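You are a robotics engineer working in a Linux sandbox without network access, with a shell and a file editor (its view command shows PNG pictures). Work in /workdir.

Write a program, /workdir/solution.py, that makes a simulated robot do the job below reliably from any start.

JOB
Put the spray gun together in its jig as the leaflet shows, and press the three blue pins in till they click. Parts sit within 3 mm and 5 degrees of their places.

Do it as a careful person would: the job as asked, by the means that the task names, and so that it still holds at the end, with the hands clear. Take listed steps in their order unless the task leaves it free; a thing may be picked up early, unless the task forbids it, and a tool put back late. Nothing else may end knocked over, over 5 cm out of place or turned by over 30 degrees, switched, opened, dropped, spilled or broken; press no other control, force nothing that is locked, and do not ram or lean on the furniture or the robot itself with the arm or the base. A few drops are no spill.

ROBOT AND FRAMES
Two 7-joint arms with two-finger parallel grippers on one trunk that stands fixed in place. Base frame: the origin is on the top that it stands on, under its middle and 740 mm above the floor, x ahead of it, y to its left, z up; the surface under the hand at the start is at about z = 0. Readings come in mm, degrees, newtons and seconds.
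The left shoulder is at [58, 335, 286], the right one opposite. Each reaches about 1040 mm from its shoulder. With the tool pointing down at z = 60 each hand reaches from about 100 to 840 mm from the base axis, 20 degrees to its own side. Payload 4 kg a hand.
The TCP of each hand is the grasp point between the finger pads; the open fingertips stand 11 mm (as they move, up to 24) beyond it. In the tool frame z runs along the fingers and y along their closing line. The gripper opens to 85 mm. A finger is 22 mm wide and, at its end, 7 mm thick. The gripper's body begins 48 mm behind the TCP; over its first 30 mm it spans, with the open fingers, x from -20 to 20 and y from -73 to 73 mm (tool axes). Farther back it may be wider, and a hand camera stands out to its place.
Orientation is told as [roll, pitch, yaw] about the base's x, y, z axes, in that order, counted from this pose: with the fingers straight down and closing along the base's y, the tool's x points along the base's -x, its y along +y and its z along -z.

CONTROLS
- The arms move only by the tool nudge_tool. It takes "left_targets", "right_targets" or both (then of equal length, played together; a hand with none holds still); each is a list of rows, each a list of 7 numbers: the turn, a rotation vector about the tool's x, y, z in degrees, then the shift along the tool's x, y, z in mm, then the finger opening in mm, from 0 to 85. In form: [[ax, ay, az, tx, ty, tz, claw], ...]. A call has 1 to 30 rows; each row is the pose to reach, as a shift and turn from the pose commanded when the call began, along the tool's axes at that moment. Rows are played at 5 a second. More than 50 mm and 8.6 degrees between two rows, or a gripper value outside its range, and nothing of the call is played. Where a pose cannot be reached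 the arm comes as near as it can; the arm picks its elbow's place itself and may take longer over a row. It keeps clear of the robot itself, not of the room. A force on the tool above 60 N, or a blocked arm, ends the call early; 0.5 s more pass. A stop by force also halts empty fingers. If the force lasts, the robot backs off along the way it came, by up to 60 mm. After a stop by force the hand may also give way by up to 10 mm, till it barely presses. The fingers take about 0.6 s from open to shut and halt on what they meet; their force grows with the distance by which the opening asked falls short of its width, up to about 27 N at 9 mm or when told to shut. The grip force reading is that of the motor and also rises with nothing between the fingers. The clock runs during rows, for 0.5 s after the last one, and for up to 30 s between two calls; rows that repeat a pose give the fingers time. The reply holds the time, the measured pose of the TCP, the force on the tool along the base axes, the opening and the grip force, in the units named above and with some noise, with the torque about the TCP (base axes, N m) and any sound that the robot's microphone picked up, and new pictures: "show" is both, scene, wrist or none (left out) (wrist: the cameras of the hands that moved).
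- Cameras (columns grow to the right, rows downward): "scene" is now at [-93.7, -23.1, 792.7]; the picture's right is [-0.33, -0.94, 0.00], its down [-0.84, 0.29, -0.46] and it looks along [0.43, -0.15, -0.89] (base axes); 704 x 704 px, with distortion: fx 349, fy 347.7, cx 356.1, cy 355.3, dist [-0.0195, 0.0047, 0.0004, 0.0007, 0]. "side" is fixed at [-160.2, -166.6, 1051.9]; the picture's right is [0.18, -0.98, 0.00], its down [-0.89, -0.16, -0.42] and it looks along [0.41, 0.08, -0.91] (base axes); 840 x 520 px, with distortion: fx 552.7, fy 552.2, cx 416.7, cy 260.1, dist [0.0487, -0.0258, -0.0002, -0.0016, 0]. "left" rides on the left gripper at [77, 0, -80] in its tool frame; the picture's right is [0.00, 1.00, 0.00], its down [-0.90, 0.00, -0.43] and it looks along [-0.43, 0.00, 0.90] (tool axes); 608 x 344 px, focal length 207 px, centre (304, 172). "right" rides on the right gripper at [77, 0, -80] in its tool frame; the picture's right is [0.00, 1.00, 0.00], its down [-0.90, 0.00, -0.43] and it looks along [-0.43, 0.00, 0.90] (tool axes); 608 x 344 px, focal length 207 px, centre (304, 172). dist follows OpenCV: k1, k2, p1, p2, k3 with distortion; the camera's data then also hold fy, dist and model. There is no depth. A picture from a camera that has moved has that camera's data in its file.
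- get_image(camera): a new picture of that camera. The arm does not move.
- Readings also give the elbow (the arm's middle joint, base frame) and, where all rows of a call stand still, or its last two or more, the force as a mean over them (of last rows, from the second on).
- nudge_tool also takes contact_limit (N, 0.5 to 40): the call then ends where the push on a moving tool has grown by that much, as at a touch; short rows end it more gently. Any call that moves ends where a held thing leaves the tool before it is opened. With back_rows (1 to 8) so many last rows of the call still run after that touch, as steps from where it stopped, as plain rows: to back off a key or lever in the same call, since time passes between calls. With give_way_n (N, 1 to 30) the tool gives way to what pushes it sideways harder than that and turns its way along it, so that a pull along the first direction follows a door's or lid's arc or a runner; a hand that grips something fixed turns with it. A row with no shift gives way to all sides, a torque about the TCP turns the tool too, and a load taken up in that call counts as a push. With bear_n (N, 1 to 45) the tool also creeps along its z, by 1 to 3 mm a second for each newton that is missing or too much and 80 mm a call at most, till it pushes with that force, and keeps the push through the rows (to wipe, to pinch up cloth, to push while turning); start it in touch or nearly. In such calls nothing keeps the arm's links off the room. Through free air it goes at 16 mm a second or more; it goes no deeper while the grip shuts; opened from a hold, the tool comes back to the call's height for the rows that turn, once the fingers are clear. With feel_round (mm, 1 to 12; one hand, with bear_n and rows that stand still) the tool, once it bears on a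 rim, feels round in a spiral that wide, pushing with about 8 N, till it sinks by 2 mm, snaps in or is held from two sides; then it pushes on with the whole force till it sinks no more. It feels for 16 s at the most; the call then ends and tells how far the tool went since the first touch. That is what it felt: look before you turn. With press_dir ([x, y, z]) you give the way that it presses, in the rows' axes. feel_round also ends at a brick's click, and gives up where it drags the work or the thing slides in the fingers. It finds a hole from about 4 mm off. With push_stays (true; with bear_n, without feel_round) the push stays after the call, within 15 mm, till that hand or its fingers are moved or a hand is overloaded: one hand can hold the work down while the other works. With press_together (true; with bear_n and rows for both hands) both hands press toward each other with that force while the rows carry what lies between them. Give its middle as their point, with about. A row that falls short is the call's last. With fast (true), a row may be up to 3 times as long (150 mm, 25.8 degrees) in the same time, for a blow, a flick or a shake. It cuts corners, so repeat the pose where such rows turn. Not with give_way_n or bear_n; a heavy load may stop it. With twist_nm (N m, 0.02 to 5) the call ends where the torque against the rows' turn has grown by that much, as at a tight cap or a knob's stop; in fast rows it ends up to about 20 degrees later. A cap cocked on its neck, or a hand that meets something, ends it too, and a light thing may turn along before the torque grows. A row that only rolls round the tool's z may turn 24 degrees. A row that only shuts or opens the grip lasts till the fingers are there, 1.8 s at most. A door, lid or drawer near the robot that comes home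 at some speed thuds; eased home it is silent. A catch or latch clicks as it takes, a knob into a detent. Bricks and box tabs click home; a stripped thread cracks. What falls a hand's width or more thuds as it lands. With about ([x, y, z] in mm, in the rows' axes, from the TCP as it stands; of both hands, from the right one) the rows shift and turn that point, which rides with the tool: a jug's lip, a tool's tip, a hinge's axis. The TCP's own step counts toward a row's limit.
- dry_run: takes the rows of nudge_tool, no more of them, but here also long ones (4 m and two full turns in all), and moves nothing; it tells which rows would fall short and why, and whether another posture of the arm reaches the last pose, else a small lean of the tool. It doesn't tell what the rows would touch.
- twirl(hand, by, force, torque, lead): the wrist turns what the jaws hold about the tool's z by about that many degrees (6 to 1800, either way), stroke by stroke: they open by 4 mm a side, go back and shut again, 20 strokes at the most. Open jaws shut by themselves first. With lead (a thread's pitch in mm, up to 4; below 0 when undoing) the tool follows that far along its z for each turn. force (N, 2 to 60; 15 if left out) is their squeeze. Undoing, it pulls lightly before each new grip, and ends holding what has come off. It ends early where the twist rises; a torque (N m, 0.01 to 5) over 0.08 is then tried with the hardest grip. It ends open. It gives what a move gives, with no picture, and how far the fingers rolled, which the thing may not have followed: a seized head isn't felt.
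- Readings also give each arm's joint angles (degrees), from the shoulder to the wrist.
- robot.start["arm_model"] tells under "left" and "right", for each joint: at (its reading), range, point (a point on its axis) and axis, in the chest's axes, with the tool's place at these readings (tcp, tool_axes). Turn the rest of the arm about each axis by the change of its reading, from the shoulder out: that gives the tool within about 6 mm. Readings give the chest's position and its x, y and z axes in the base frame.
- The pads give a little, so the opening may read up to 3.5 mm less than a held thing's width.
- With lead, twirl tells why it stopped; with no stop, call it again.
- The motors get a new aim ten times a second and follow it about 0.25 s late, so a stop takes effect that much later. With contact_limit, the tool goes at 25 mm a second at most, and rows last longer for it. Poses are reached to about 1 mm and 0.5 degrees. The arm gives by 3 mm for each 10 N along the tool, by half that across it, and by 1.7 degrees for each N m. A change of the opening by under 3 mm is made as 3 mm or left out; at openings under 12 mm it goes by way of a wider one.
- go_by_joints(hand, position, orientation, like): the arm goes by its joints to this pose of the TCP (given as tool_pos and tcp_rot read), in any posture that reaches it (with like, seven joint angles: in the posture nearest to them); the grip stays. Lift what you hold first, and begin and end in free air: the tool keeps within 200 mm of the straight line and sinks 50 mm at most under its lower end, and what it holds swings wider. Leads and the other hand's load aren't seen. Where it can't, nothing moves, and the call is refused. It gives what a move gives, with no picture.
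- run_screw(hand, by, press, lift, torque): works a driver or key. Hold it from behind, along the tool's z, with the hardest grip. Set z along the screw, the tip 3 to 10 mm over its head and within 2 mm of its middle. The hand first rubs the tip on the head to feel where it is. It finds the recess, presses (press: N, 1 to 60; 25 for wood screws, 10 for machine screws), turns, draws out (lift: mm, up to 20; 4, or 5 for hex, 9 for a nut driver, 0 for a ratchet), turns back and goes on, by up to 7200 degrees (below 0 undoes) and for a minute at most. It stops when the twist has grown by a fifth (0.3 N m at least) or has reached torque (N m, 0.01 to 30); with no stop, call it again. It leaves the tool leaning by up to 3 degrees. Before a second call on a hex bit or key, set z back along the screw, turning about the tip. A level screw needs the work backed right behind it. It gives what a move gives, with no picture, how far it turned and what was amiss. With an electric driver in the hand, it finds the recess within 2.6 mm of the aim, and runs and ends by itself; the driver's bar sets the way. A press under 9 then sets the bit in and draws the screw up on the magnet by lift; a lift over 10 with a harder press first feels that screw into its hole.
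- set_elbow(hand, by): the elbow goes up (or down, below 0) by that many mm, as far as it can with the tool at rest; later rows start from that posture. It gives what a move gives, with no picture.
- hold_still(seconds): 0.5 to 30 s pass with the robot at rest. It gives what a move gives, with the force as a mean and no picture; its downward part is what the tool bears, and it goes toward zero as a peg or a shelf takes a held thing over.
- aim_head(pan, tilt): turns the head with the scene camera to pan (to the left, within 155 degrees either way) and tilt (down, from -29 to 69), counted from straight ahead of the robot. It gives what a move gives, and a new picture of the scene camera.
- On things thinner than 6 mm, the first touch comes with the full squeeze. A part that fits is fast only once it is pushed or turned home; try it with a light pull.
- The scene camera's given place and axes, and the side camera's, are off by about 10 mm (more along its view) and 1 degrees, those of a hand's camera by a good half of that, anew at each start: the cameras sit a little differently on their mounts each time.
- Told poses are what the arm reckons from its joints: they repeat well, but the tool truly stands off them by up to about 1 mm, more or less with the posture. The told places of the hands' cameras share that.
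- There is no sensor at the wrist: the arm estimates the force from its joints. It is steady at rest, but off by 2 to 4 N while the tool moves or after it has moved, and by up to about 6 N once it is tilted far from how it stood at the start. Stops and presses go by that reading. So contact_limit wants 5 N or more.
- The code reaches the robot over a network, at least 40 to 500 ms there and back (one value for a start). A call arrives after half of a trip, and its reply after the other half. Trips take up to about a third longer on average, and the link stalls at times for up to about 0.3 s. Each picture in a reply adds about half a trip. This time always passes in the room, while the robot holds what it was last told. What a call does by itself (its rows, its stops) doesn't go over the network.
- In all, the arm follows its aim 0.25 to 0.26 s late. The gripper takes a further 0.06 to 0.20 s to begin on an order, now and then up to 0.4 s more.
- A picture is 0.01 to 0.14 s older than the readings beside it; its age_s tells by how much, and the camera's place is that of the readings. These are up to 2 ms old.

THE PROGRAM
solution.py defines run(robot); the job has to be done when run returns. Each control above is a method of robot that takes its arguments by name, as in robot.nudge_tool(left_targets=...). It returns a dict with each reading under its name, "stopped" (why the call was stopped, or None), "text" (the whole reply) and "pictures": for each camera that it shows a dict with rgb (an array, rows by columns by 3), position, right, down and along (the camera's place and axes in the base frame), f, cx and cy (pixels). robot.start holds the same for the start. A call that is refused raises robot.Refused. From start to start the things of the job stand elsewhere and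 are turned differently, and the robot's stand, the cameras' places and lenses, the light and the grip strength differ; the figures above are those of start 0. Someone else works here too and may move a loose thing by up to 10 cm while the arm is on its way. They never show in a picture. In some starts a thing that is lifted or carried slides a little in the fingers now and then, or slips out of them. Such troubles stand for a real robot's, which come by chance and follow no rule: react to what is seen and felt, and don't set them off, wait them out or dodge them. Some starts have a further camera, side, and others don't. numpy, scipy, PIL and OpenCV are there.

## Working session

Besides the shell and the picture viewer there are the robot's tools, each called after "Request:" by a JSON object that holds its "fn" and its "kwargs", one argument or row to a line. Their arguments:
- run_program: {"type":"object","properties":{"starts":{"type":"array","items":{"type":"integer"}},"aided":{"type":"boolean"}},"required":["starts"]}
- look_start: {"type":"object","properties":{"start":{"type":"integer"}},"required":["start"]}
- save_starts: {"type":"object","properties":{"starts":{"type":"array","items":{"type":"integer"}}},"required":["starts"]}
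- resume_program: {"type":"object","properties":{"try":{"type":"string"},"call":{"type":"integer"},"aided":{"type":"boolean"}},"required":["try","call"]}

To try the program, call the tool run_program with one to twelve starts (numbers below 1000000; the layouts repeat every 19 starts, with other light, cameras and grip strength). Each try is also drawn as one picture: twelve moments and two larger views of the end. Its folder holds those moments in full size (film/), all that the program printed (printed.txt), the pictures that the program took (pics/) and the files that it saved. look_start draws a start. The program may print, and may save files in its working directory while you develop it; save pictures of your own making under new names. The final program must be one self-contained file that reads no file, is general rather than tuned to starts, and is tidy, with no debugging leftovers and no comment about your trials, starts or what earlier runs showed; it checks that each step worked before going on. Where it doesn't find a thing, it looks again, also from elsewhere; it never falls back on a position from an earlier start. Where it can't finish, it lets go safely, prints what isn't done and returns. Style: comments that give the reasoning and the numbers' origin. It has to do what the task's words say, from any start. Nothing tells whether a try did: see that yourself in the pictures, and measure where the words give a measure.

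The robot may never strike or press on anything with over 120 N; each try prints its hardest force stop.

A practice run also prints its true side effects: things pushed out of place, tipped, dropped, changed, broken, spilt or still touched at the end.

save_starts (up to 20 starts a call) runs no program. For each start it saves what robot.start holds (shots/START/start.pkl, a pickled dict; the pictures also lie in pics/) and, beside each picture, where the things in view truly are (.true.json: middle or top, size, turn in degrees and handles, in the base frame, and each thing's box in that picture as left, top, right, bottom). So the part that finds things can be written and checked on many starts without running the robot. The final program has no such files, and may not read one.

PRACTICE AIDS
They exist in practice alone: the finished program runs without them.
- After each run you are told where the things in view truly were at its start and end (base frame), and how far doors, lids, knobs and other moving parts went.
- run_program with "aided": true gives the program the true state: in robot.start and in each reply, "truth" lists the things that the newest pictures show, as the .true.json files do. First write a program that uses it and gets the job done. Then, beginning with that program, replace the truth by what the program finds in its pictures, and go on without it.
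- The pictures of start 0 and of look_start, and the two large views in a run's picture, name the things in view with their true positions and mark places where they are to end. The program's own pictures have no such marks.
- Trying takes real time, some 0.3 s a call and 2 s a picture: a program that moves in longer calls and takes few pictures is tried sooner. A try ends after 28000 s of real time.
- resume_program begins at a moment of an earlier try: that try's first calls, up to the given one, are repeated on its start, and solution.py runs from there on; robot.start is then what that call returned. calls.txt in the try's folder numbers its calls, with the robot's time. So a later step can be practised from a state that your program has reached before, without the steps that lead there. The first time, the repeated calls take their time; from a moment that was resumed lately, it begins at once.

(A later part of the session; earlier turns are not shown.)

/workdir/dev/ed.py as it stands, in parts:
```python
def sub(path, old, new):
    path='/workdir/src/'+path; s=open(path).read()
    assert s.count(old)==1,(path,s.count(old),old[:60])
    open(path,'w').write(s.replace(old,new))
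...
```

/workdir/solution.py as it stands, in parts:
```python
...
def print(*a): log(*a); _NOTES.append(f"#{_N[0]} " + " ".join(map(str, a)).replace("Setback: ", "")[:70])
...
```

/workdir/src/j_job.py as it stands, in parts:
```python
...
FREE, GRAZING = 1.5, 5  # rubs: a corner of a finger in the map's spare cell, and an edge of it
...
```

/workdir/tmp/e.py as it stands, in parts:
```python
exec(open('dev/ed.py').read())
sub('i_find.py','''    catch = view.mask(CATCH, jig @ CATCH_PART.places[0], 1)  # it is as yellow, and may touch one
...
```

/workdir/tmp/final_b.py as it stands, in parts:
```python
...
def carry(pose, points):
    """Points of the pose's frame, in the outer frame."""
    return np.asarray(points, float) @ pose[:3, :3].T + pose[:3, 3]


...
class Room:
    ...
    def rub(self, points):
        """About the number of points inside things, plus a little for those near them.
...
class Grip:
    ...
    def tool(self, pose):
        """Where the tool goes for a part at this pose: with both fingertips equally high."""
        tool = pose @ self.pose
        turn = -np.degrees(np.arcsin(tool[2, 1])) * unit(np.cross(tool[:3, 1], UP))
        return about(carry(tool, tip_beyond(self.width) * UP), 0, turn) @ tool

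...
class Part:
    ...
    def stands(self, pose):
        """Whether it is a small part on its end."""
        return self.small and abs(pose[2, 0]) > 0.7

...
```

```bash
cd /workdir; cat src/j_job.py
```

```text
# ----------------------------------------------------------------------------
# The job.
# ----------------------------------------------------------------------------

TOUCH = 8  # N; the force reading itself strays by up to 4 N on the move
CARRY = TOP + 14  # the height of a load's underside on its way: about 10 mm over the pins
HOME = TOP + 4.4  # the top of a pin's head once it has clicked
OVER_GUN = TOP + 9  # below this, the grips are laid out to clear the gun by its true shape
TRIES, DRAGS = 15, 10  # for each part
FREE, GRAZING = 1.5, 5  # rubs: a corner of a finger in the map's spare cell, and an edge of it
# Where a part that doesn't go down is tried next, in steps of twice its play: along the
# pads, where it can slide unseen, and across them.
PROBES = np.array([(0, 0), (1, 0), (-1, 0), (0, 1), (0, -1), (2, 0), (-2, 0)])
# Besides a mishap, a fit to a picture that shows nothing of use can end in one of the others.
TROUBLES = (Mishap, ArithmeticError, LookupError, ValueError, cv2.error)

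# A way to take a part that lies at pose; with no place, it only gets to a better spot.
Way = collections.namedtuple("Way", "cost arm grip place pose")


def hover(tool):
    """The pose from which the hand looks before it grips: 45 mm up, and back if it leans."""
    return shifted(tool, 27 * UP - 18 * tool[:3, 2])


class Job:
    """The steps of the assembly, and what to do when one of them goes wrong."""

    def __init__(self, station):
        self.station, self.finder = station, Finder(station)
        self.arm = station.arms[0]
        self.grip = None  # the one in use
        self.last = {}  # part: where it was last known to be
        self.attempt = None  # the arm and the tool's pose that it is working toward
        self.setbacks = []  # the attempts that have failed
        self.misses = collections.Counter()  # part: how often it didn't go down
        self.drags = collections.Counter()  # part: how often it was dragged

    # Choosing.

    def take_over(self, arm):
        self.arm = arm
        self.station.use(arm)

    def rooms(self):
        return {arm: self.station.room(arm) for arm in self.station.arms}

    def over_jig(self, part, pose):
        return self.station.jig_distance(carry(pose, part.shape.middle)) < 0

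    def distaste(self, arm, tool):
        """A cost for what is like a failed attempt, for the fingers or for the arm."""
        cost = 0
        for other, failed in self.setbacks:
            distance, angle = apart(tool, failed)
            cost += max(1 - distance / 40, 0) * (3 * (tool[:3, 1] @ failed[:3, 1]) ** 2
                                                 + 6 * (arm is other) * max(1 - angle / 45, 0))
        return cost

    def grip_cost(self, arm, pose, grip, room, above=0):
        """How bad it is to grip, or to let go of, a part at this pose."""
        if not grip.suits(pose):
            return np.inf
        tool = grip.tool(pose)
        cost = arm.cost(tool, room, grip.points, above)
        if cost < np.inf:
            cost += 0.8 * arm.cost(hover(tool), room, SWEEP, above) + self.distaste(arm, tool)
        return cost

    def ways_in(self, part, rooms):
        """Each arm and grip with which the part can be put in, with the best place for it."""
        ways = []
        for arm, grip in itertools.product(rooms, part.grips):
            costs = [self.grip_cost(arm, self.station.jig @ place, grip, rooms[arm], OVER_GUN)
                     for place in part.places]
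            if min(costs) < np.inf:
                place = part.places[np.argmin(costs)]
                ways.append(Way(min(costs) + grip.cost, arm, grip, place, None))
        if not ways:
            raise Mishap(f"no arm reaches the place of the {part.name}")
        return ways

    def options(self, part, pose, above=0):
        """The ways to pick the part up, the best first; what is below above isn't minded."""
        rooms = self.rooms()
        ways = self.ways_in(part, rooms)
        detour = 13 + min(way.cost for way in ways)  # every further lift may end in a drop
        if part is COVER_PART and self.over_jig(part, pose):
            ways = []  # it has to come off first, for a look at what it hides
        ways += [Way(detour + grip.cost, arm, grip, None, None)
                 for arm in rooms for grip in (*part.ferry, *part.passing)]
        turns = range(0, 360, 30) if part.stands(pose) else [0]  # on end, it has no front
        poses = [pose @ frame(turn=(turn, 0, 0)) for turn in turns]
        options = []
        for way, turned in itertools.product(ways, poses):
            change = 3 * (way.arm is not self.arm) + 2 * (way.arm.mount is None)
            cost = self.grip_cost(way.arm, turned, way.grip, rooms[way.arm], above)
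            options.append(way._replace(pose=turned, cost=way.cost + change + cost))
        return sorted(options, key=lambda way: way.cost)

    def stage(self, part):
        """A free spot on the bench where the load can be put for an easy pick."""
        station, rooms, carrier, grip = self.station, self.rooms(), self.arm, self.grip
        pose = carrier.pose @ carrier.load[1]
        ways = self.ways_in(part, rooms) if grip.rest == 0 else [
            Way(0, carrier, other, None, None) for other in (*part.ferry, *part.passing)
            if other.rest == 0 or other in part.passing]
        # The spots lie 40 mm apart.  A finger and its room to open take 20 mm beside the part.
        free = distance_to(~station.bench.bare | (rooms[carrier].close > 0))
        spots = GRID[::20, ::20][free[::20, ::20] > 25]
        spots = spots[spots[:, 0] > 110]  # beside the stand the arms are cramped
        goal = (carry(pose, part.shape.middle) + station.jig[:3, 3]) / 2
        appeal = np.minimum(free[cells(spots)], 90) / 8 - np.linalg.norm(spots - goal, axis=1) / 40
        best, count = (np.inf, None), 0
        for spot, yaw in itertools.product(spots[np.argsort(-appeal)], range(0, 360, 30)):
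            target = flat(*spot[:2], yaw) @ part.lying_at(0, grip.rest)
            if free[cells(carry(target, part.shape.corners))].min() < 20:
                continue
            count += 1
            if count > 500 or (count > 100 and best[0] < 6):  # the load shouldn't hang for long
                break
            cost = self.grip_cost(carrier, target, grip, rooms[carrier])
            cost += apart(pose, target)[1] / 200
            if cost < best[0]:
                cost += min(self.grip_cost(way.arm, target, way.grip, rooms[way.arm])
                            + way.cost + 3 * (way.arm is not carrier) for way in ways)
                if cost < best[0]:
                    best = cost, target
        if best[1] is None:
            raise Mishap(f"there is no free spot for the {part.name}")
        return best[1]

    # Looking and taking.

    def look_at(self, shape, pose, first):
        """A picture from above that the shape fills well; by the arm first, if that can."""
        station, spot, distance = self.station, carry(pose, shape.middle), 150 + shape.size / 2
        for arm in sorted(station.arms, key=lambda arm: arm is not first):
            if station.lookout(arm, spot, distance, station.room(arm, passing=True))[1] is not None:
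                with contextlib.suppress(Refusal):
                    self.take_over(arm)
                    return station.look(arm, spot, distance)
        raise Refusal("no hand can get to look there")

    def find(self, part):
        """The part's pose, from a close look."""
        station, tried = self.station, []
        for guess in self.finder.guesses(part, self.last.get(part)):
            spot = carry(guess, part.shape.middle)
            if any(np.linalg.norm((spot - other)[:2]) < 50 for other in tried):
                continue
            tried.append(spot)
            # The arm that can take it should look; a guess is too rough to mind what is beside it.
            way = self.options(part, guess, above=120)[0]
            try:
                view = self.look_at(part.shape, guess,
                                    way.arm if way.cost < np.inf else station.nearest(spot))
            except Mishap:
                continue
            self.finder.forget(part, guess)
            pose = self.finder.spot(part, view, spot)
            if pose is not None:
                self.last[part] = pose
                # The fingers hide what lies about 60 mm aside, and half of a small thing misleads.
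                aside = np.linalg.norm(carry(pose, part.shape.middle) - spot)
                if aside > 40 and part.shape.size < 100:
                    self.look_again(part)
                return self.last[part]
            station.take_in(view, radius=1.2 * view.eye[2])
        raise Missing(f"the {part.name} isn't to be seen")

    def look_again(self, part):
        """Better the part's last pose by a picture that has it in the middle."""
        pose = self.last[part]
        with contextlib.suppress(Refusal):
            view = self.look_at(part.shape, pose, self.arm)
            seen = self.finder.spot(part, view, carry(pose, part.shape.middle))
            self.last[part] = pose if seen is None else seen

    def sight(self, part, pose):
        """The part's pose from just above it; a pin that is to go in is also seen from the side."""
        arm, station = self.arm, self.station
        self.attempt = arm, self.grip.tool(pose)
        stops, views = [hover(self.attempt[1])], [self.finder.proof] * (part.shape is not PIN)
        if part.shape is PIN and self.grip in part.grips:
            room = station.room(arm, passing=True)
            sides = [stops[0] @ frame(way) for way in box((0,), (110, -110), (-20, -55))]
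            costs = [arm.cost(side, room, hand_points(85)) for side in sides]
            if min(costs) < 10:
                stops.insert(0, sides[np.argmin(costs)])
        views += [station.view_from(arm, stop) for stop in stops]
        seen = self.finder.confirm(part, views, pose)
        if seen is None:
            raise Mishap(f"the {part.name} isn't where it was")
        self.last[part] = seen
        return seen

    def grasp(self, part, arm, grip, pose, doubt=0):
        """Shut the fingers on the part, which is at this pose; its width is unsure by doubt."""
        arm.set_fingers(0)
        # The pads give by up to 3.5 mm.  A small part that is taken aslant turns to a lesser width.
        least = 2 if part.small and grip in part.ferry else max(grip.width - 4 - doubt, 2)
        if not least < arm.gap < grip.width + 2 + doubt:
            raise Mishap(f"the fingers didn't close on the {part.name}")
        # The closing fingers centre the part, and turn it till it lies along the pads.
        tips = frame(tip_beyond(grip.width) * UP)
        miss = inverse(arm.pose @ tips) @ pose @ grip.pose @ tips
        miss = frame(miss[:3, 3] * [1, 0, 1], turn_of(miss) * [0, 1, 0])
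        arm.load = part.shape, tips @ miss @ inverse(grip.pose @ tips)

    def pick(self, part, pose):
        """Come down on the part from just above, grip it and lift it."""
        arm, grip = self.arm, self.grip
        tool = grip.tool(pose)
        arm.nudge((hover(tool), 85, 10), (hover(tool), grip.opening, 1),
                  (shifted(tool, 22 * UP), grip.opening, 5), (tool, grip.opening, 3),
                  contact_limit=TOUCH)
        for _ in range(2):
            if 2 < apart(arm.pose, tool)[0] < 8:  # the hand backs off from a graze on the bench
                arm.aim = arm.pose
                arm.nudge((shifted(tool, UP), grip.opening, 1.5), contact_limit=TOUCH)
        if apart(arm.pose, tool)[0] > 2.5:
            raise Mishap(f"the fingers don't get down to the {part.name}")
        # A part that lies aslant is wider between the pads, by that share of its height.
        self.grasp(part, arm, grip, pose, LOOSE * abs((pose @ grip.pose)[2, 1]))
        self.finder.forget(part, pose)
        self.lift(part)

    def drags_for(self, part, pose):
        """(cost, arm, the tool's first and last pose, the part's new pose) of each possible drag.

        Under the shut fingertips a small part slides along lengthwise; sideways it rolls, at
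        half their pace.
        """
        rooms = self.rooms()
        pose = flat(*pose[:2, 3], yaw_of(pose), pose[2, 3])
        middle, room, skin = part.shape.middle - 2 * UP, rooms[self.arm], hand_points(0)
        belly = middle + box((-9, 0, 9), (-2, 2), (0,))
        around = middle + box(range(-16, 17, 4), range(-18, 19, 4), (0,))  # what the fingers need

        def crowding(move):
            """How little room there is after the move, and what stands in the part's way."""
            blocked = room.rub(carry(pose, belly + np.linspace(0, 1, 5)[:, None, None] * move))
            return (room.rub(carry(pose, around + move)) + 10 * (blocked.max() - blocked[0])
                    + abs(move).sum() / 30)

        # Moves are by a half or a whole of its length, and by half of its width.
        moves = [move for move in box((0, 14, -14, 28, -28), (0, 6, -6), (0,)) if move.any()]
        # The tips press a little under the top.  Where the hand has no room to stand upright,
        # they press with their lower edge, on a pin's head or else on its shaft.
        crowns = [piece.mean(0) + (piece[:, 2].max() - 1.5) * UP for piece in part.shape.pieces]
        touches = [(crowns[0] + (0, aside, 0), 0) for aside in (0, 4, -4)]
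        touches += itertools.product(crowns, (30, 55, 65))
        for move, arm, yaw, (spot, lean) in itertools.product(
                sorted(moves, key=crowding)[:3], rooms, range(0, 360, 45), touches):
            edge = frame((11 * np.sign(lean), 0, 0)) @ FROM_TIPS
            tools = [pose @ tool_pose(at, yaw, lean) @ edge
                     for at in (spot, spot + move * (1, 2, 0))]
            if all(rooms[arm].rub(carry(tool, skin)) < GRAZING for tool in tools):
                cost = sum(arm.cost(tool, rooms[arm], skin) for tool in (hover(tools[0]), *tools))
                cost += crowding(move) + 3 * (arm is not self.arm) + self.distaste(arm, tools[1])
                yield cost + (lean + spot[0]) / 8, arm, *tools, pose @ frame(move)

    def drag(self, part, pose):
        """Move a small part to where it is less hemmed in; tells whether there was room to."""
        cost, *best = min(self.drags_for(part, pose), key=lambda drag: drag[0], default=[np.inf])
        if cost == np.inf:
            return False
        arm, start, end, moved = best
        self.take_over(arm)
        self.drags[part] += 1
        self.setbacks.append((arm, end))  # if it is needed again, it hasn't helped
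        arm.set_fingers(0)  # they stay shut till the hand is back in the open
        arm.travel(hover(start))
        arm.nudge((shifted(start, 16 * UP), 0, 6), (shifted(start, -3 * UP), 0, 1.5),
                  contact_limit=TOUCH)
        arm.nudge((shifted(arm.aim, (end - start)[:3, 3]), 0, 2), press_dir=arm.downward,
< truncated lines 280-321 >
...lse -1
        grips = [grip for grip in part.ferry
                 if (grip.pose[1, 3] - own) * ahead > 65 and grip.pose[1, 0] * ahead > 0.9]
        back, held, ajar = frame(-60 * UP), giver.load[1], hand_points(30)

        def cost_of(arm, tool, room, points):
            """Each hand has to be able to stand there, and to back away."""
            return arm.cost(tool, room, points) + arm.cost(tool @ back, room, ajar)

        def best_grip(pose, room):
            costs = [grip.cost + cost_of(taker, pose @ grip.pose, room, ajar) for grip in grips]
            return min(costs), grips[np.argmin(costs)]

        # The hands meet between the arms, as low as they can and not over the jig.
        offers, spots = [], box(range(250, 600, 100), (-120, 0, 120), (85, 130, 180))
        for spot, yaw, roll in itertools.product(spots, range(0, 360, 45), (45, -45, 90, -90)):
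            pose = frame(spot, yaw * UP) @ frame(turn=(0, roll, 0)) @ frame(-part.shape.middle)
            if max((pose @ inverse(held))[2, 2], -pose[2, 2]) < 0.1:  # no tool points up
                offers.append((cost_of(giver, pose @ inverse(held), rooms[giver], giver.skin())
                               + spot[2] / 25 + 5 * (station.jig_distance(spot) < 60), pose))
        offers = sorted(offers, key=lambda offer: offer[0])[:60]
        _, pose = min(offers, key=lambda offer: offer[0] + best_grip(offer[1], rooms[taker])[0])
        giver.travel(pose @ inverse(held))
        self.see_load(part, station.view(giver))
        station.parked.discard(taker)
        pose = giver.pose @ giver.load[1]
        cost, grip = best_grip(pose, station.room(taker, passing=True))
        if cost == np.inf:
            raise Mishap(f"the other hand can't get at the {part.name}")
        tool = pose @ grip.pose
        taker.set_fingers(30)
        taker.travel(tool @ back)
        try:
            if taker.nudge((tool, 30, 4), contact_limit=TOUCH):
                raise Mishap(f"the other hand met something on its way to the {part.name}")
            self.grasp(part, taker, grip, pose, 5)  # on its side, its hub can be taken for its tail
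            self.arm, self.grip = taker, grip
        finally:
            # Whichever hand is left over lets go and backs away.
            idle = giver if self.arm is taker else taker
            idle.set_fingers(35)
            idle.load = None
            idle.nudge((idle.aim @ back, 35, 12))
        self.take_over(taker)

    # Putting.

    def bring(self, pose, rise):
        """Carry the load to at least rise mm over this pose."""
        arm = self.arm
        tool = pose @ inverse(arm.load[1])
        self.attempt = arm, tool
        arm.travel(shifted(tool, max(CARRY - carry(tool, arm.skin())[:, 2].min(), rise) * UP))

    def lower(self, part, pose, engage, limit=TOUCH):
        """Lower the load to this pose, slowly where it engages."""
        end = pose @ inverse(self.arm.load[1])
        legs = (engage + 3, 6), (max(engage - 6, 2), 1.5), (1.5, 3), (-0.3, 1)  # height, mm a row
        self.arm.nudge(*[(shifted(end, rise * UP), 0, stride) for rise, stride in legs],
                       contact_limit=limit)
        self.check_hold(part)

    def let_go(self):
        """Open the fingers a little, leave upward and open them fully."""
        arm = self.arm
        if arm.opening == 0:  # if they never shut, they may stand in a tight spot and would wedge
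            arm.set_fingers(arm.gap + 6)
        arm.load = None
        arm.nudge((shifted(arm.aim, 26 * UP), arm.opening, 8), (hover(arm.aim), arm.opening, 12),
                  (hover(arm.aim), 85, 1))

    def set_down(self, part):
        """Put the load on a good spot of the bench."""
        target = self.stage(part)
        self.bring(target, 11)
        self.check_hold(part)
        self.lower(part, shifted(target, 0.5 * UP), 3)
        self.last[part] = target
        self.let_go()

    def insert(self, part, place):
        """Put the load into its place, aiming by a picture that shows both."""
        arm, station = self.arm, self.station

        def is_down():
            self.check_hold(part)
            return (arm.pose @ arm.load[1] - station.jig @ place)[2, 3] < part.drop + part.snag

        # A cover that misses may turn what is under it, so that is seen to before each try.
        for _ in range(1 if part is COVER_PART else len(PROBES)):
            self.bring(station.jig @ place, part.engage + 8)
            self.check_hold(part)
            view = station.view(arm)
            if part is not SPRING_PART:  # that lies in the fingers' shadow
                self.see_load(part, view)
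            if part is not COVER_PART:  # that hides the jig
                station.see_jig(view, view.mask(part.shape, arm.pose @ arm.load[1], 5))
            along, across = 2 * part.play * PROBES[self.misses[part] % len(PROBES)]
            closing = unit(arm.pose[:3, 1] * [1, 1, 0])
            aside = along * np.cross(closing, UP) + across * closing + part.drop * UP
            # A pin's point has to bend the arm into line as it runs down the funnel of its hole.
            limit = 2 * TOUCH if part.shape is PIN else TOUCH
            self.lower(part, shifted(station.jig @ place, aside), part.engage, limit)
            if part.shape is PIN and not is_down():  # it stands on the funnel's rim: feel for that
                arm.nudge((arm.aim, 0, 1), bear_n=9, feel_round=4, press_dir=arm.downward)
            if is_down():
                self.last[part], self.misses[part] = station.jig @ place, 0
                return self.let_go()
            self.misses[part] += 1
            self.lift(part)
        raise Mishap(f"the {part.name} doesn't go down to its place")

    def press(self, part):
        """Push a pin that stands in its hole home, with the shut fingertips."""
        station, options = self.station, []
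        hole = (station.jig @ part.places[0])[:2, 3]
        for (arm, room), yaw, lean in itertools.product(self.rooms().items(), range(0, 360, 30),
                                                        LEANS[:3]):
            # Leaning tips rest on the rim of the head's top, 4.35 mm from its middle.
            height = HOME + 4.35 * abs(np.tan(np.radians(lean)))
            home = tool_pose((*hole, height), yaw, lean) @ FROM_TIPS
            cost = sum(arm.cost(shifted(home, rise * UP), room, hand_points(0), OVER_GUN)
                       for rise in (-5, 40))
            cost += abs(lean) / 4 + 6 * (arm is not self.arm) + apart(home, arm.pose)[1] / 100
            options.append((cost + self.distaste(arm, home), arm, home))
        _, arm, home = min(options, key=lambda option: option[0])
        self.take_over(arm)
        self.attempt = arm, home
        arm.travel(shifted(home, 40 * UP))
        arm.glide(shifted(home, 21 * UP), 0)
        for push in (22, 40):  # N; a push fit takes 30 at the most, and the arm gives 0.3 mm a N
            more = float(np.clip(push - arm.reading("force")[2], TOUCH, push))  # than it has now
            arm.nudge((shifted(home, -(0.3 * push + 2) * UP), 0, 1.5), contact_limit=more)
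            # A pin that hasn't clicked stands 7 mm higher; with none, the tips are on the cover.
            level = abs(arm.pose[2, 3] - home[2, 3]) < 2.2
            if level and station.reply["heard"]:
                break
        arm.nudge((shifted(home, 36 * UP), 0, 8), (shifted(home, 36 * UP), 85, 1))
        if not level:
            raise Mishap(f"{part.name} doesn't click in")

    # Checking.

    def sits(self, part, view):
        """Whether the picture shows the part well inside the 3 mm and 5 degrees allowed.

        For a pin it is enough that it stands in its hole.
        """
        station = self.station
        station.see_jig(view, view.mask(part.shape, station.jig @ part.places[0], 4))
        place = station.jig @ part.places[0]
        if part.shape is PIN:
            seen, share = fit_stub(view, place)
            return share > 0.55 and apart(seen, place)[0] < 7
        if part is SPRING_PART:  # its fit strays by 2.5 mm and 4 degrees; its pocket is tighter
            seen, share = fit_coil(view, place)
            return share > SURE and apart(seen, place)[0] < 4 and apart(seen, place)[1] < 10
        seen, share = fit_near(part, [view], place, ASKEW if part.shape.size > 150 else LEVEL)
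        # A height shows less surely than a place, but what rides on a rib is 4.5 mm up.
        shifts = carry(seen - place, [(0, 0, 0), part.shape.middle]) * [1, 1, 0.7]
        off = np.linalg.norm(shifts, axis=1).max()
        return share > SURE and off < 2.4 and apart(seen, place)[1] < 4

    def seems_in(self, part):
        """The same, from a picture taken for the purpose."""
        place = self.station.jig @ part.places[0]
        return self.sits(part, self.look_at(part.shape, place, self.arm))

    def review(self, tool):
        """Before the cover hides them, see where the jig is and that the inner parts still sit.

        The hand looks from over its pose with the cover, where the arm has the same error.
        """
        station = self.station
        self.attempt = self.arm, tool
        view = station.view_from(self.arm, shifted(tool, 70 * UP))
        for part in list(station.fitted):
            if not (self.sits(part, view) or self.seems_in(part)):
                del station.fitted[part]
                raise Mishap(f"the {part.name} has shifted")
        station.see_jig(view)

    # The steps.

    def clear_ways(self, part, pose):
        """The possible ways to pick the part up, and whether it is too hemmed in for them.

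        Fingers that close on a wall along with a small part would lift the shell.
        """
        ways = [way for way in self.options(part, pose) if way.cost < np.inf]
        if not part.small or part.stands(pose):
            return ways, False
        rooms = self.rooms()
        rubs = [rooms[way.arm].rub(carry(way.grip.tool(pose), way.grip.points)) for way in ways]
        least = min(rubs, default=np.inf)
        limit = FREE if least <= FREE else GRAZING
        # In the shell a graze is put up with only where two drags have found no better place.
        wary = self.over_jig(part, pose) and self.drags[part] < 2
        hemmed = least > (FREE if wary else GRAZING)
        return [way for way, rub in zip(ways, rubs) if rub <= limit], hemmed

    def fetch(self, part):
        """Take the part and put it in; it is first moved if it lies badly for that."""
        station, pose = self.station, self.find(part)
        for _ in range(7):  # enough to drag it out, turn it over twice and set it down afresh
            ways, hemmed = self.clear_ways(part, pose)
            if hemmed and self.drags[part] < DRAGS and self.drag(part, pose):
                pose = self.find(part)
                continue
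            if not ways:
                raise Mishap(f"no hand can take the {part.name} as it lies")
            _, arm, self.grip, place, planned = ways[0]
            other = next(other for other in station.arms if other is not arm)
            if self.grip in part.passing and other.mount is None:
                self.take_over(other)  # its camera has to be measured while its hand is empty
            if part is COVER_PART and place is not None:
                self.take_over(arm)
                self.review(self.grip.tool(station.jig @ place))
            self.take_over(arm)
            pose, room = self.sight(part, planned), station.room(arm)
            now, before = (self.grip_cost(arm, at, self.grip, room) for at in (pose, planned))
            if now > before + 3:
                continue  # as it truly lies, another grip may suit it better
            self.pick(part, pose)
            if place is not None:
                return self.insert(part, place)
            if self.grip in part.passing:
                self.hand_over(part, other)
            self.set_down(part)
            pose = self.find(part)
        raise Mishap(f"the {part.name} can't be brought into a good grip")

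    def step(self, part):
        """One try at the leaflet's step for this part."""
        station, self.attempt = self.station, None
        if station.plate is None:
            station.survey()
            self.take_over(station.nearest(station.jig[:3, 3]))
            # The search for the spring puts its block on the map.
            next(self.finder.sightings(SPRING_PART, station.overviews), None)
        # After a mishap over the jig, the part may be in its place all the same.
        if not (part in self.last and self.over_jig(part, self.last[part]) and self.seems_in(part)):
            self.fetch(part)
            self.grip = None
            if not self.sits(part, station.view(self.arm)):
                raise Mishap(f"the {part.name} doesn't seem to sit right")
        place = part.places[0]
        if part.shape is PIN:
            self.press(part)
            place = shifted(place, (HOME - place[2, 3]) * UP)
        station.fitted[part] = place

    def recover(self, part):
        """Bring the hand into free air, empty, and note where the part may be."""
        arm = self.arm
        if self.attempt:
            self.setbacks.append(self.attempt)
        if self.holds():
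            with contextlib.suppress(*TROUBLES):
                self.set_down(part)
        self.grip = None
        if arm.load:  # a move ends where its load falls, so that lies about under the hand
            held = arm.pose @ arm.load[1]
            self.last[part] = part.lying_at(carry(held, part.shape.middle))
            if self.holds():  # with no better spot, it is lowered onto what is under it
                height = carry(held, part.shape.corners)[:, 2].min()
                stride = max(2, height / 25)  # a call has 30 rows at the most
                arm.nudge((shifted(arm.aim, -height * UP), 0, stride), contact_limit=TOUCH)
        if arm.load or arm.opening < 85:
            self.let_go()

    def assemble(self):
        """Take the steps in the leaflet's order, each till it works; gives the parts left over."""
        failures = collections.Counter()
        while True:
            left = [part for part in PARTS if part not in self.station.fitted]
            if not left or failures[left[0]] >= TRIES:
                return left
            try:
                self.step(left[0])
            except TROUBLES as why:
                print(f"Setback: {why}.")
                failures[left[0]] += getattr(why, "weight", 1)
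                with contextlib.suppress(*TROUBLES):
                    self.recover(left[0])


def run(robot):
    job = Job(Station(robot))
    left = job.assemble()
    if job.station.jig is not None:  # else the hands have never come down
        with contextlib.suppress(*TROUBLES):
            job.station.park(job.arm)
    if left:
        print("Not done: " + ", ".join(part.name for part in left) + ".")
    else:
        print("The spray gun is put together.")
```

```bash
cd /workdir; for r in 047_start144 047_start147 048_start146 045_start141 045_start142 045_start140; do echo "== $r"; grep -n "STOOD\|options.*\(-9[0-9]\.\|-8[5-9]\.\| 8[5-9]\.\| 9[0-9]\.\)\|Setback" runs/$r/log.txt | grep -v "^.*options.*|\[ *-\?0\. *-\?0\. " | cut -c1-170 | head -24; done; sed -n '278,325p' src/j_job.py
```

```text
== 047_start144
114:    options (220.0,140.0,12.5|[ -0. -90.  -0.]) 0 rF94:29.4 rF94:30.1 lF94:32.6 lF94:33.0 rub 0.0
130:STOOD sprin 1 [ 66. -31.] 10.0
131:    options (333.8,-163.5,22.5|[ -0. -90.  -0.]) 120 rF80:20.4 rF80:20.6 rF80:20.8 rF77:20.9 rub 37.3
141:    options (333.8,-163.5,22.5|[ -0. -90.  -0.]) 0 rF94:28.9 rF94:29.3 rF94:31.8 rF94:32.7 rub 0.4
269:Setback: the cover isn't where it was.
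381:    options (220.0,139.4,26.8|[ 9.2 89.7 -9.2]) 0 rD0:0.6 rD0:0.6 rD0:0.7 rD0:0.8 rub 0.0
== 047_start147
133:    options (220.0,20.0,12.5|[-90.7 -52.4 -90.7]) 120 lF94:28.9 lF94:30.9 lF94:31.8 lF95:33.3 rub 24.2
140:    options (221.0,20.0,12.5|[ -0. -90.  -0.]) 0 lF94:30.4 lF94:31.9 lF94:32.3 rF94:33.2 rub 0.8
159:STOOD sprin 1 [21. 17.] 6.0
168:    options (331.7,-219.6,18.5|[ -0. -90.  -0.]) 0 lF95:35.7 lF95:35.7 lF96:36.7 lF97:36.7 rub 0.6
190:    options (140.0,-139.0,12.5|[ -0. -90.  -0.]) 0 lF94:29.6 lF94:29.6 lF94:30.4 rF94:31.6 rub 0.0
== 048_start146
301:    options (220.2,-20.0,-0.0|[-10.4 -89.6 -10.4]) 0 lF84:39.0 rF84:39.5 rF85:40.4 rF85:40.4 rub 0.0
317:STOOD pin 1 1 [17.  0.] 6.0
318:    options (265.2,-214.4,6.0|[ -0. -90.  -0.]) 120 rF84:34.2 rF84:34.2 rF84:35.3 rF84:36.9 rub 15.5
325:    options (265.6,-214.0,6.0|[-14.2 -89.2 -14.2]) 0 lF85:49.0 lF85:49.3 lF86:50.6 lF87:50.6 rub 2.4
343:Setback: the fingers don't get down to the pin 1.
358:    options (266.3,-213.6,6.0|[-14.5 -89.1 -14.5]) 0 lF84:53.9 lF85:54.3 rF84:54.4 lF85:56.5 rub 7.7
365:Setback: the fingers don't get down to the pin 1.
381:    options (266.5,-213.6,6.0|[-13.8 -89.2 -13.8]) 0 lF86:51.4 lF87:51.4 lF85:51.6 lF85:55.4 rub 4.4
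390:Setback: the fingers don't get down to the pin 1.
405:    options (266.3,-213.7,6.0|[-14.2 -89.2 -14.2]) 0 lF86:53.3 lF87:53.3 lF85:55.4 lF85:58.6 rub 5.1
412:Setback: the fingers don't get down to the pin 1.
427:    options (266.3,-213.6,6.0|[-13.9 -89.2 -13.9]) 0 lF87:55.0 lF85:55.4 lF85:57.4 lF85:59.1 rub 4.4
432:Setback: the pin 1 isn't where it was.
439:    options (266.3,-213.6,6.0|[-13.9 -89.2 -13.9]) 120 lF84:39.0 rF84:39.4 lF84:42.2 lF84:42.3 rub 17.8
446:    options (266.3,-213.6,6.0|[-13.4 -89.3 -13.4]) 0 lF85:55.3 lF85:59.0 rF84:60.0 lF85:60.2 rub 3.0
476:    options (179.6,19.9,26.8|[ 15.2  89.1 -15.2]) 0 lD0:0.7 lD0:0.9 lD0:1.0 lD0:1.0 rub 0.0
481:    options (179.6,19.6,-0.0|[  8.2 -89.7   8.2]) 0 lF84:35.0 lF84:35.8 rF84:38.3 lF84:38.6 rub 0.0
493:Setback: stopped (left hand): the held thing left the tool.
595:Setback: hook gives up.
685:Setback: hook gives up.
== 045_start141
302:Setback: DROP pin 1.
324:    options (424.5,-58.5,60.8|[ 11.3  89.5 -11.3]) 0 rD0:0.5 rD0:0.7 rD0:1.2 rD0:1.2 rub 0.0
413:Setback: DROP pin 2.
442:    options (423.3,-89.9,40.6|[-4.9  4.1 99.9]) 0 rD0:6.5 rD1:8.2 lF8:19.7 lF5:19.7 rub 0.9
526:Setback: DROP pin 3.
564:    options (328.0,-165.3,60.8|[ 8.2 89.7 -8.2]) 0 lD0:1.0 lD0:1.1 lD0:1.3 lD0:1.4 rub 0.0
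== 045_start142
282:Setback: DROP pin 1.
373:Setback: DROP pin 2.
494:    options (340.0,-514.0,6.5|[-3.5  3.7 86.2]) 0 rD0:2.6 rD1:4.0 rF2:13.7 rF3:13.7 rub 0.0
513:Setback: DROP pin 3.
544:    options (299.8,-313.9,60.8|[ 3.4 90.  -3.4]) 0 rD0:0.7 rD0:0.8 rD0:1.2 rD0:1.6 rub 0.0
549:    options (298.9,-313.0,34.0|[-26.9 -87.1 -26.9]) 0 rF84:34.5 rF84:34.5 rF84:34.9 rF84:35.2 rub 0.0
== 045_start140
125:    options (460.0,-14.8,7.6|[  0.2  -0.3 -89.3]) 0 rD0:0.6 lD0:7.7 rF6:13.6 rF1:14.0 rub 0.0
195:Setback: the cover isn't where it was.
276:Setback: DROP pin 1.
371:    options (511.6,195.7,6.4|[-3.1  3.2 87.7]) 0 lF2:13.8 lF3:13.8 lF12:14.8 lF48:14.8 rub 0.0
410:Setback: stopped (left hand): the held thing left the tool.
444:    options (529.0,71.4,6.5|[  3.8   3.9 -89.1]) 0 lD0:7.4 lD1:8.9 rF9:19.3 lF9:20.8 rub 0.0
501:    options (295.3,575.0,6.6|[  4.2   4.3 -89.2]) 0 rD0:inf rD1:inf lD0:inf lD1:inf rub 296.8
504:Setback: no hand can take the pin 3 as it lies.
506:    options (295.3,575.0,6.6|[  4.2   4.3 -89.2]) 120 lF70:31.9 lF67:32.6 lF69:43.9 lF64:52.7 rub 203.6
517:    options (462.8,-25.5,6.7|[  5.    4.8 -92.1]) 0 lF66:19.1 lF67:20.1 lF68:20.2 lF69:21.0 rub 0.0
565:Setback: DROP pin 3.
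596:    options (420.0,569.4,6.5|[  3.7   3.9 -86.2]) 0 rD0:inf rD1:inf lD0:inf lD1:inf rub 446.0
599:Setback: no hand can take the pin 3 as it lies.
601:    options (420.0,569.4,6.5|[  3.7   3.9 -86.2]) 120 rD0:inf rD1:inf lD0:inf lD1:inf rub 446.0
611:    options (303.7,603.5,6.6|[  4.3   4.1 -93. ]) 0 rD0:inf rD1:inf lD0:inf lD1:inf rub 291.5
614:Setback: no hand can take the pin 3 as it lies.
616:    options (303.7,603.5,6.6|[  4.3   4.1 -93. ]) 120 lF70:28.7 lF67:37.5 lF69:41.3 lF73:46.3 rub 243.3
627:    options (301.1,531.5,6.5|[-4.1  3.9 92.2]) 0 rD0:inf rD1:inf lD0:inf lD1:inf rub 256.2
630:Setback: no hand can take the pin 3 as it lies.
632:    options (301.1,531.5,6.5|[-4.1  3.9 92.2]) 120 lF25:29.4 lF28:30.8 lF22:47.3 lF21:70.5 rub 255.8
643:    options (300.8,497.6,6.6|[  4.2   4.1 -91.2]) 0 rD0:inf rD1:inf lD0:inf lD1:inf rub 334.8
646:Setback: no hand can take the pin 3 as it lies.
648:    options (300.8,497.6,6.6|[  4.2   4.1 -91.2]) 120 lF13:19.8 lF12:20.6 lF66:23.3 lF81:23.3 rub 142.6
671:    options (328.8,-271.4,60.8|[ 5.7 89.9 -5.7]) 0 lD0:2.4 lD0:2.5 lD0:3.0 rD0:3.6 rub 0.0
                  contact_limit=TOUCH)
        arm.nudge((shifted(arm.aim, (end - start)[:3, 3]), 0, 2), press_dir=arm.downward,
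                  bear_n=6)  # just over the noise
        arm.nudge((shifted(arm.aim, 6 * UP), 0, 2), (hover(arm.aim), 0, 12))
        self.last[part] = moved
        return True

    def lift(self, part):
        """Raise the load to its height for carrying, slowly at first."""
        arm = self.arm
        rise = CARRY - carry(arm.pose, arm.skin())[:, 2].min()
        arm.nudge((shifted(arm.aim, 6 * UP), 0, 3), (shifted(arm.aim, max(rise, 7) * UP), 0, 12))
        self.check_hold(part)

    def holds(self):
        """A pin's shaft is 4.8 mm thick.  Just after a slip, the fingers may still be closing."""
        slipped = "left the tool" in (self.station.reply["stopped"] or "")
        return self.arm.load is not None and self.arm.gap > 2 and not slipped

    def check_hold(self, part):
        if not self.holds():
            raise Mishap(f"the {part.name} slipped out of the fingers")

    def see_load(self, part, view):
        """Measure how the part sits in the fingers.

        It can slide and turn only along the pads, and the valve can roll on its pipe.
        """
        arm = self.arm
        tool, held, pinch = arm.pose, arm.load[1], (tip_beyond(arm.gap) - 4) * UP
        sigma = (0.4, 0.1, 0.5, 2, 1.2, 0.3) if part is VALVE_PART else (1, 0.1, 0.7, 0.3, 3, 0.5)
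        pose, share = fit_part(part, [view], lambda x: tool @ about(pinch, x[:3], x[3:]) @ held,
                               sigma)
        if share > SURE:
            arm.load = part.shape, inverse(tool) @ pose

    def hand_over(self, part, taker):
        """Stand the toppled trigger up: it is rolled half way, and the other hand takes it on."""
        station, giver = self.station, self.arm
        rooms = {arm: station.room(arm, passing=True) for arm in station.arms}
        rooms[taker].balls = rooms[taker].balls[:len(KEEP_OFF)]  # the giver will be elsewhere
        # The grips have to be 65 mm apart, with the cameras outward.
        own = self.grip.pose[1, 3]
        ahead = 1 if own < -60 else -1
        grips = [grip for grip in part.ferry
                 if (grip.pose[1, 3] - own) * ahead > 65 and grip.pose[1, 0] * ahead > 0.9]
        back, held, ajar = frame(-60 * UP), giver.load[1], hand_points(30)
```

```bash
cd /workdir; cat > tmp/e9.py <<'EOF'
exec(open('dev/ed.py').read())
sub('j_job.py', '''        if not part.small or part.stands(pose):
            return ways, False
        rooms = self.rooms()
        rubs = [rooms[way.arm].rub(carry(way.grip.tool(pose), way.grip.points)) for way in ways]
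''', '''        if not part.small:
            return ways, False
        rooms = self.rooms()
        rubs = [rooms[way.arm].rub(carry(way.grip.tool(way.pose), way.grip.points)) for way in ways]
''')
sub('j_job.py', '''        hemmed = least > (FREE if wary else GRAZING)
''', '''        hemmed = least > (FREE if wary else GRAZING) and not part.stands(pose)  # drags need it flat
''')
EOF
python3 tmp/e9.py && python3 dev/build.py && python3 dev/undef.py; awk 'length>100' solution.py | wc -l; grep -c "" solution.py; grep -n "hook\|TRUTH\|truth\|pickle\|open(" solution.py; python3 -c "
import ast;ast.parse(open('solution.py').read());import solution;print('ok')"; cp solution.py tmp/final_c.py; rm -rf tmp/src_c; cp -r src tmp/src_c; diff tmp/final_b.py tmp/final_c.py | grep -c '^[<>]'
```

```text
undefined self in top
undefined pose in top
unused local inset slab
unused local z slab
unused local j slab
unused local k slab
unused local rays balls_shape
unused local radius forward
unused local x heading_and_lean
unused local y heading_and_lean
unused local skin swing
unused local skin route
unused local back pinches
unused local place calibrate
unused local pipes fit_part
unused local grey fit_ring
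unused local rings fit_ring
unused local rest sightings
unused local detour options
unused local room sight
unused local yaw drags_for
unused local edge drags_for
unused local ahead hand_over
unused local end lower
unused local rooms clear_ways
unused local limit clear_ways
unused globals ['PIN_RESTS', 'run', 'toppled']
0
2473
ok
78
```

```bash
cd /workdir; grep -n "PIN_RESTS\|toppled(" solution.py | cut -c1-130
```

```text
1147:def toppled(shape, heading=None):
1193:CATCH_RESTS = [lying(0)] + [toppled(CATCH, heading) for heading in (15.7, 155.5, 259.5, None)]
1194:TRIGGER_RESTS = [lying(0)] + [toppled(TRIGGER, heading) for heading in (0.1, 182.3, None)]
1196:PIN_RESTS = [lying(5.75), on_end(0), on_end(26.8, -1)]
1252:    f"pin {number}", PIN, [PIN], PIN_RESTS,
1258:           + plucks(PIN_RESTS, 1, 4.8, 27) + plucks(PIN_RESTS, 2, 11.5, 3)),
1259:    places=[flat(*hole, yaw, TOP - 10) @ PIN_RESTS[2] for yaw in range(0, 360, 20)],
```

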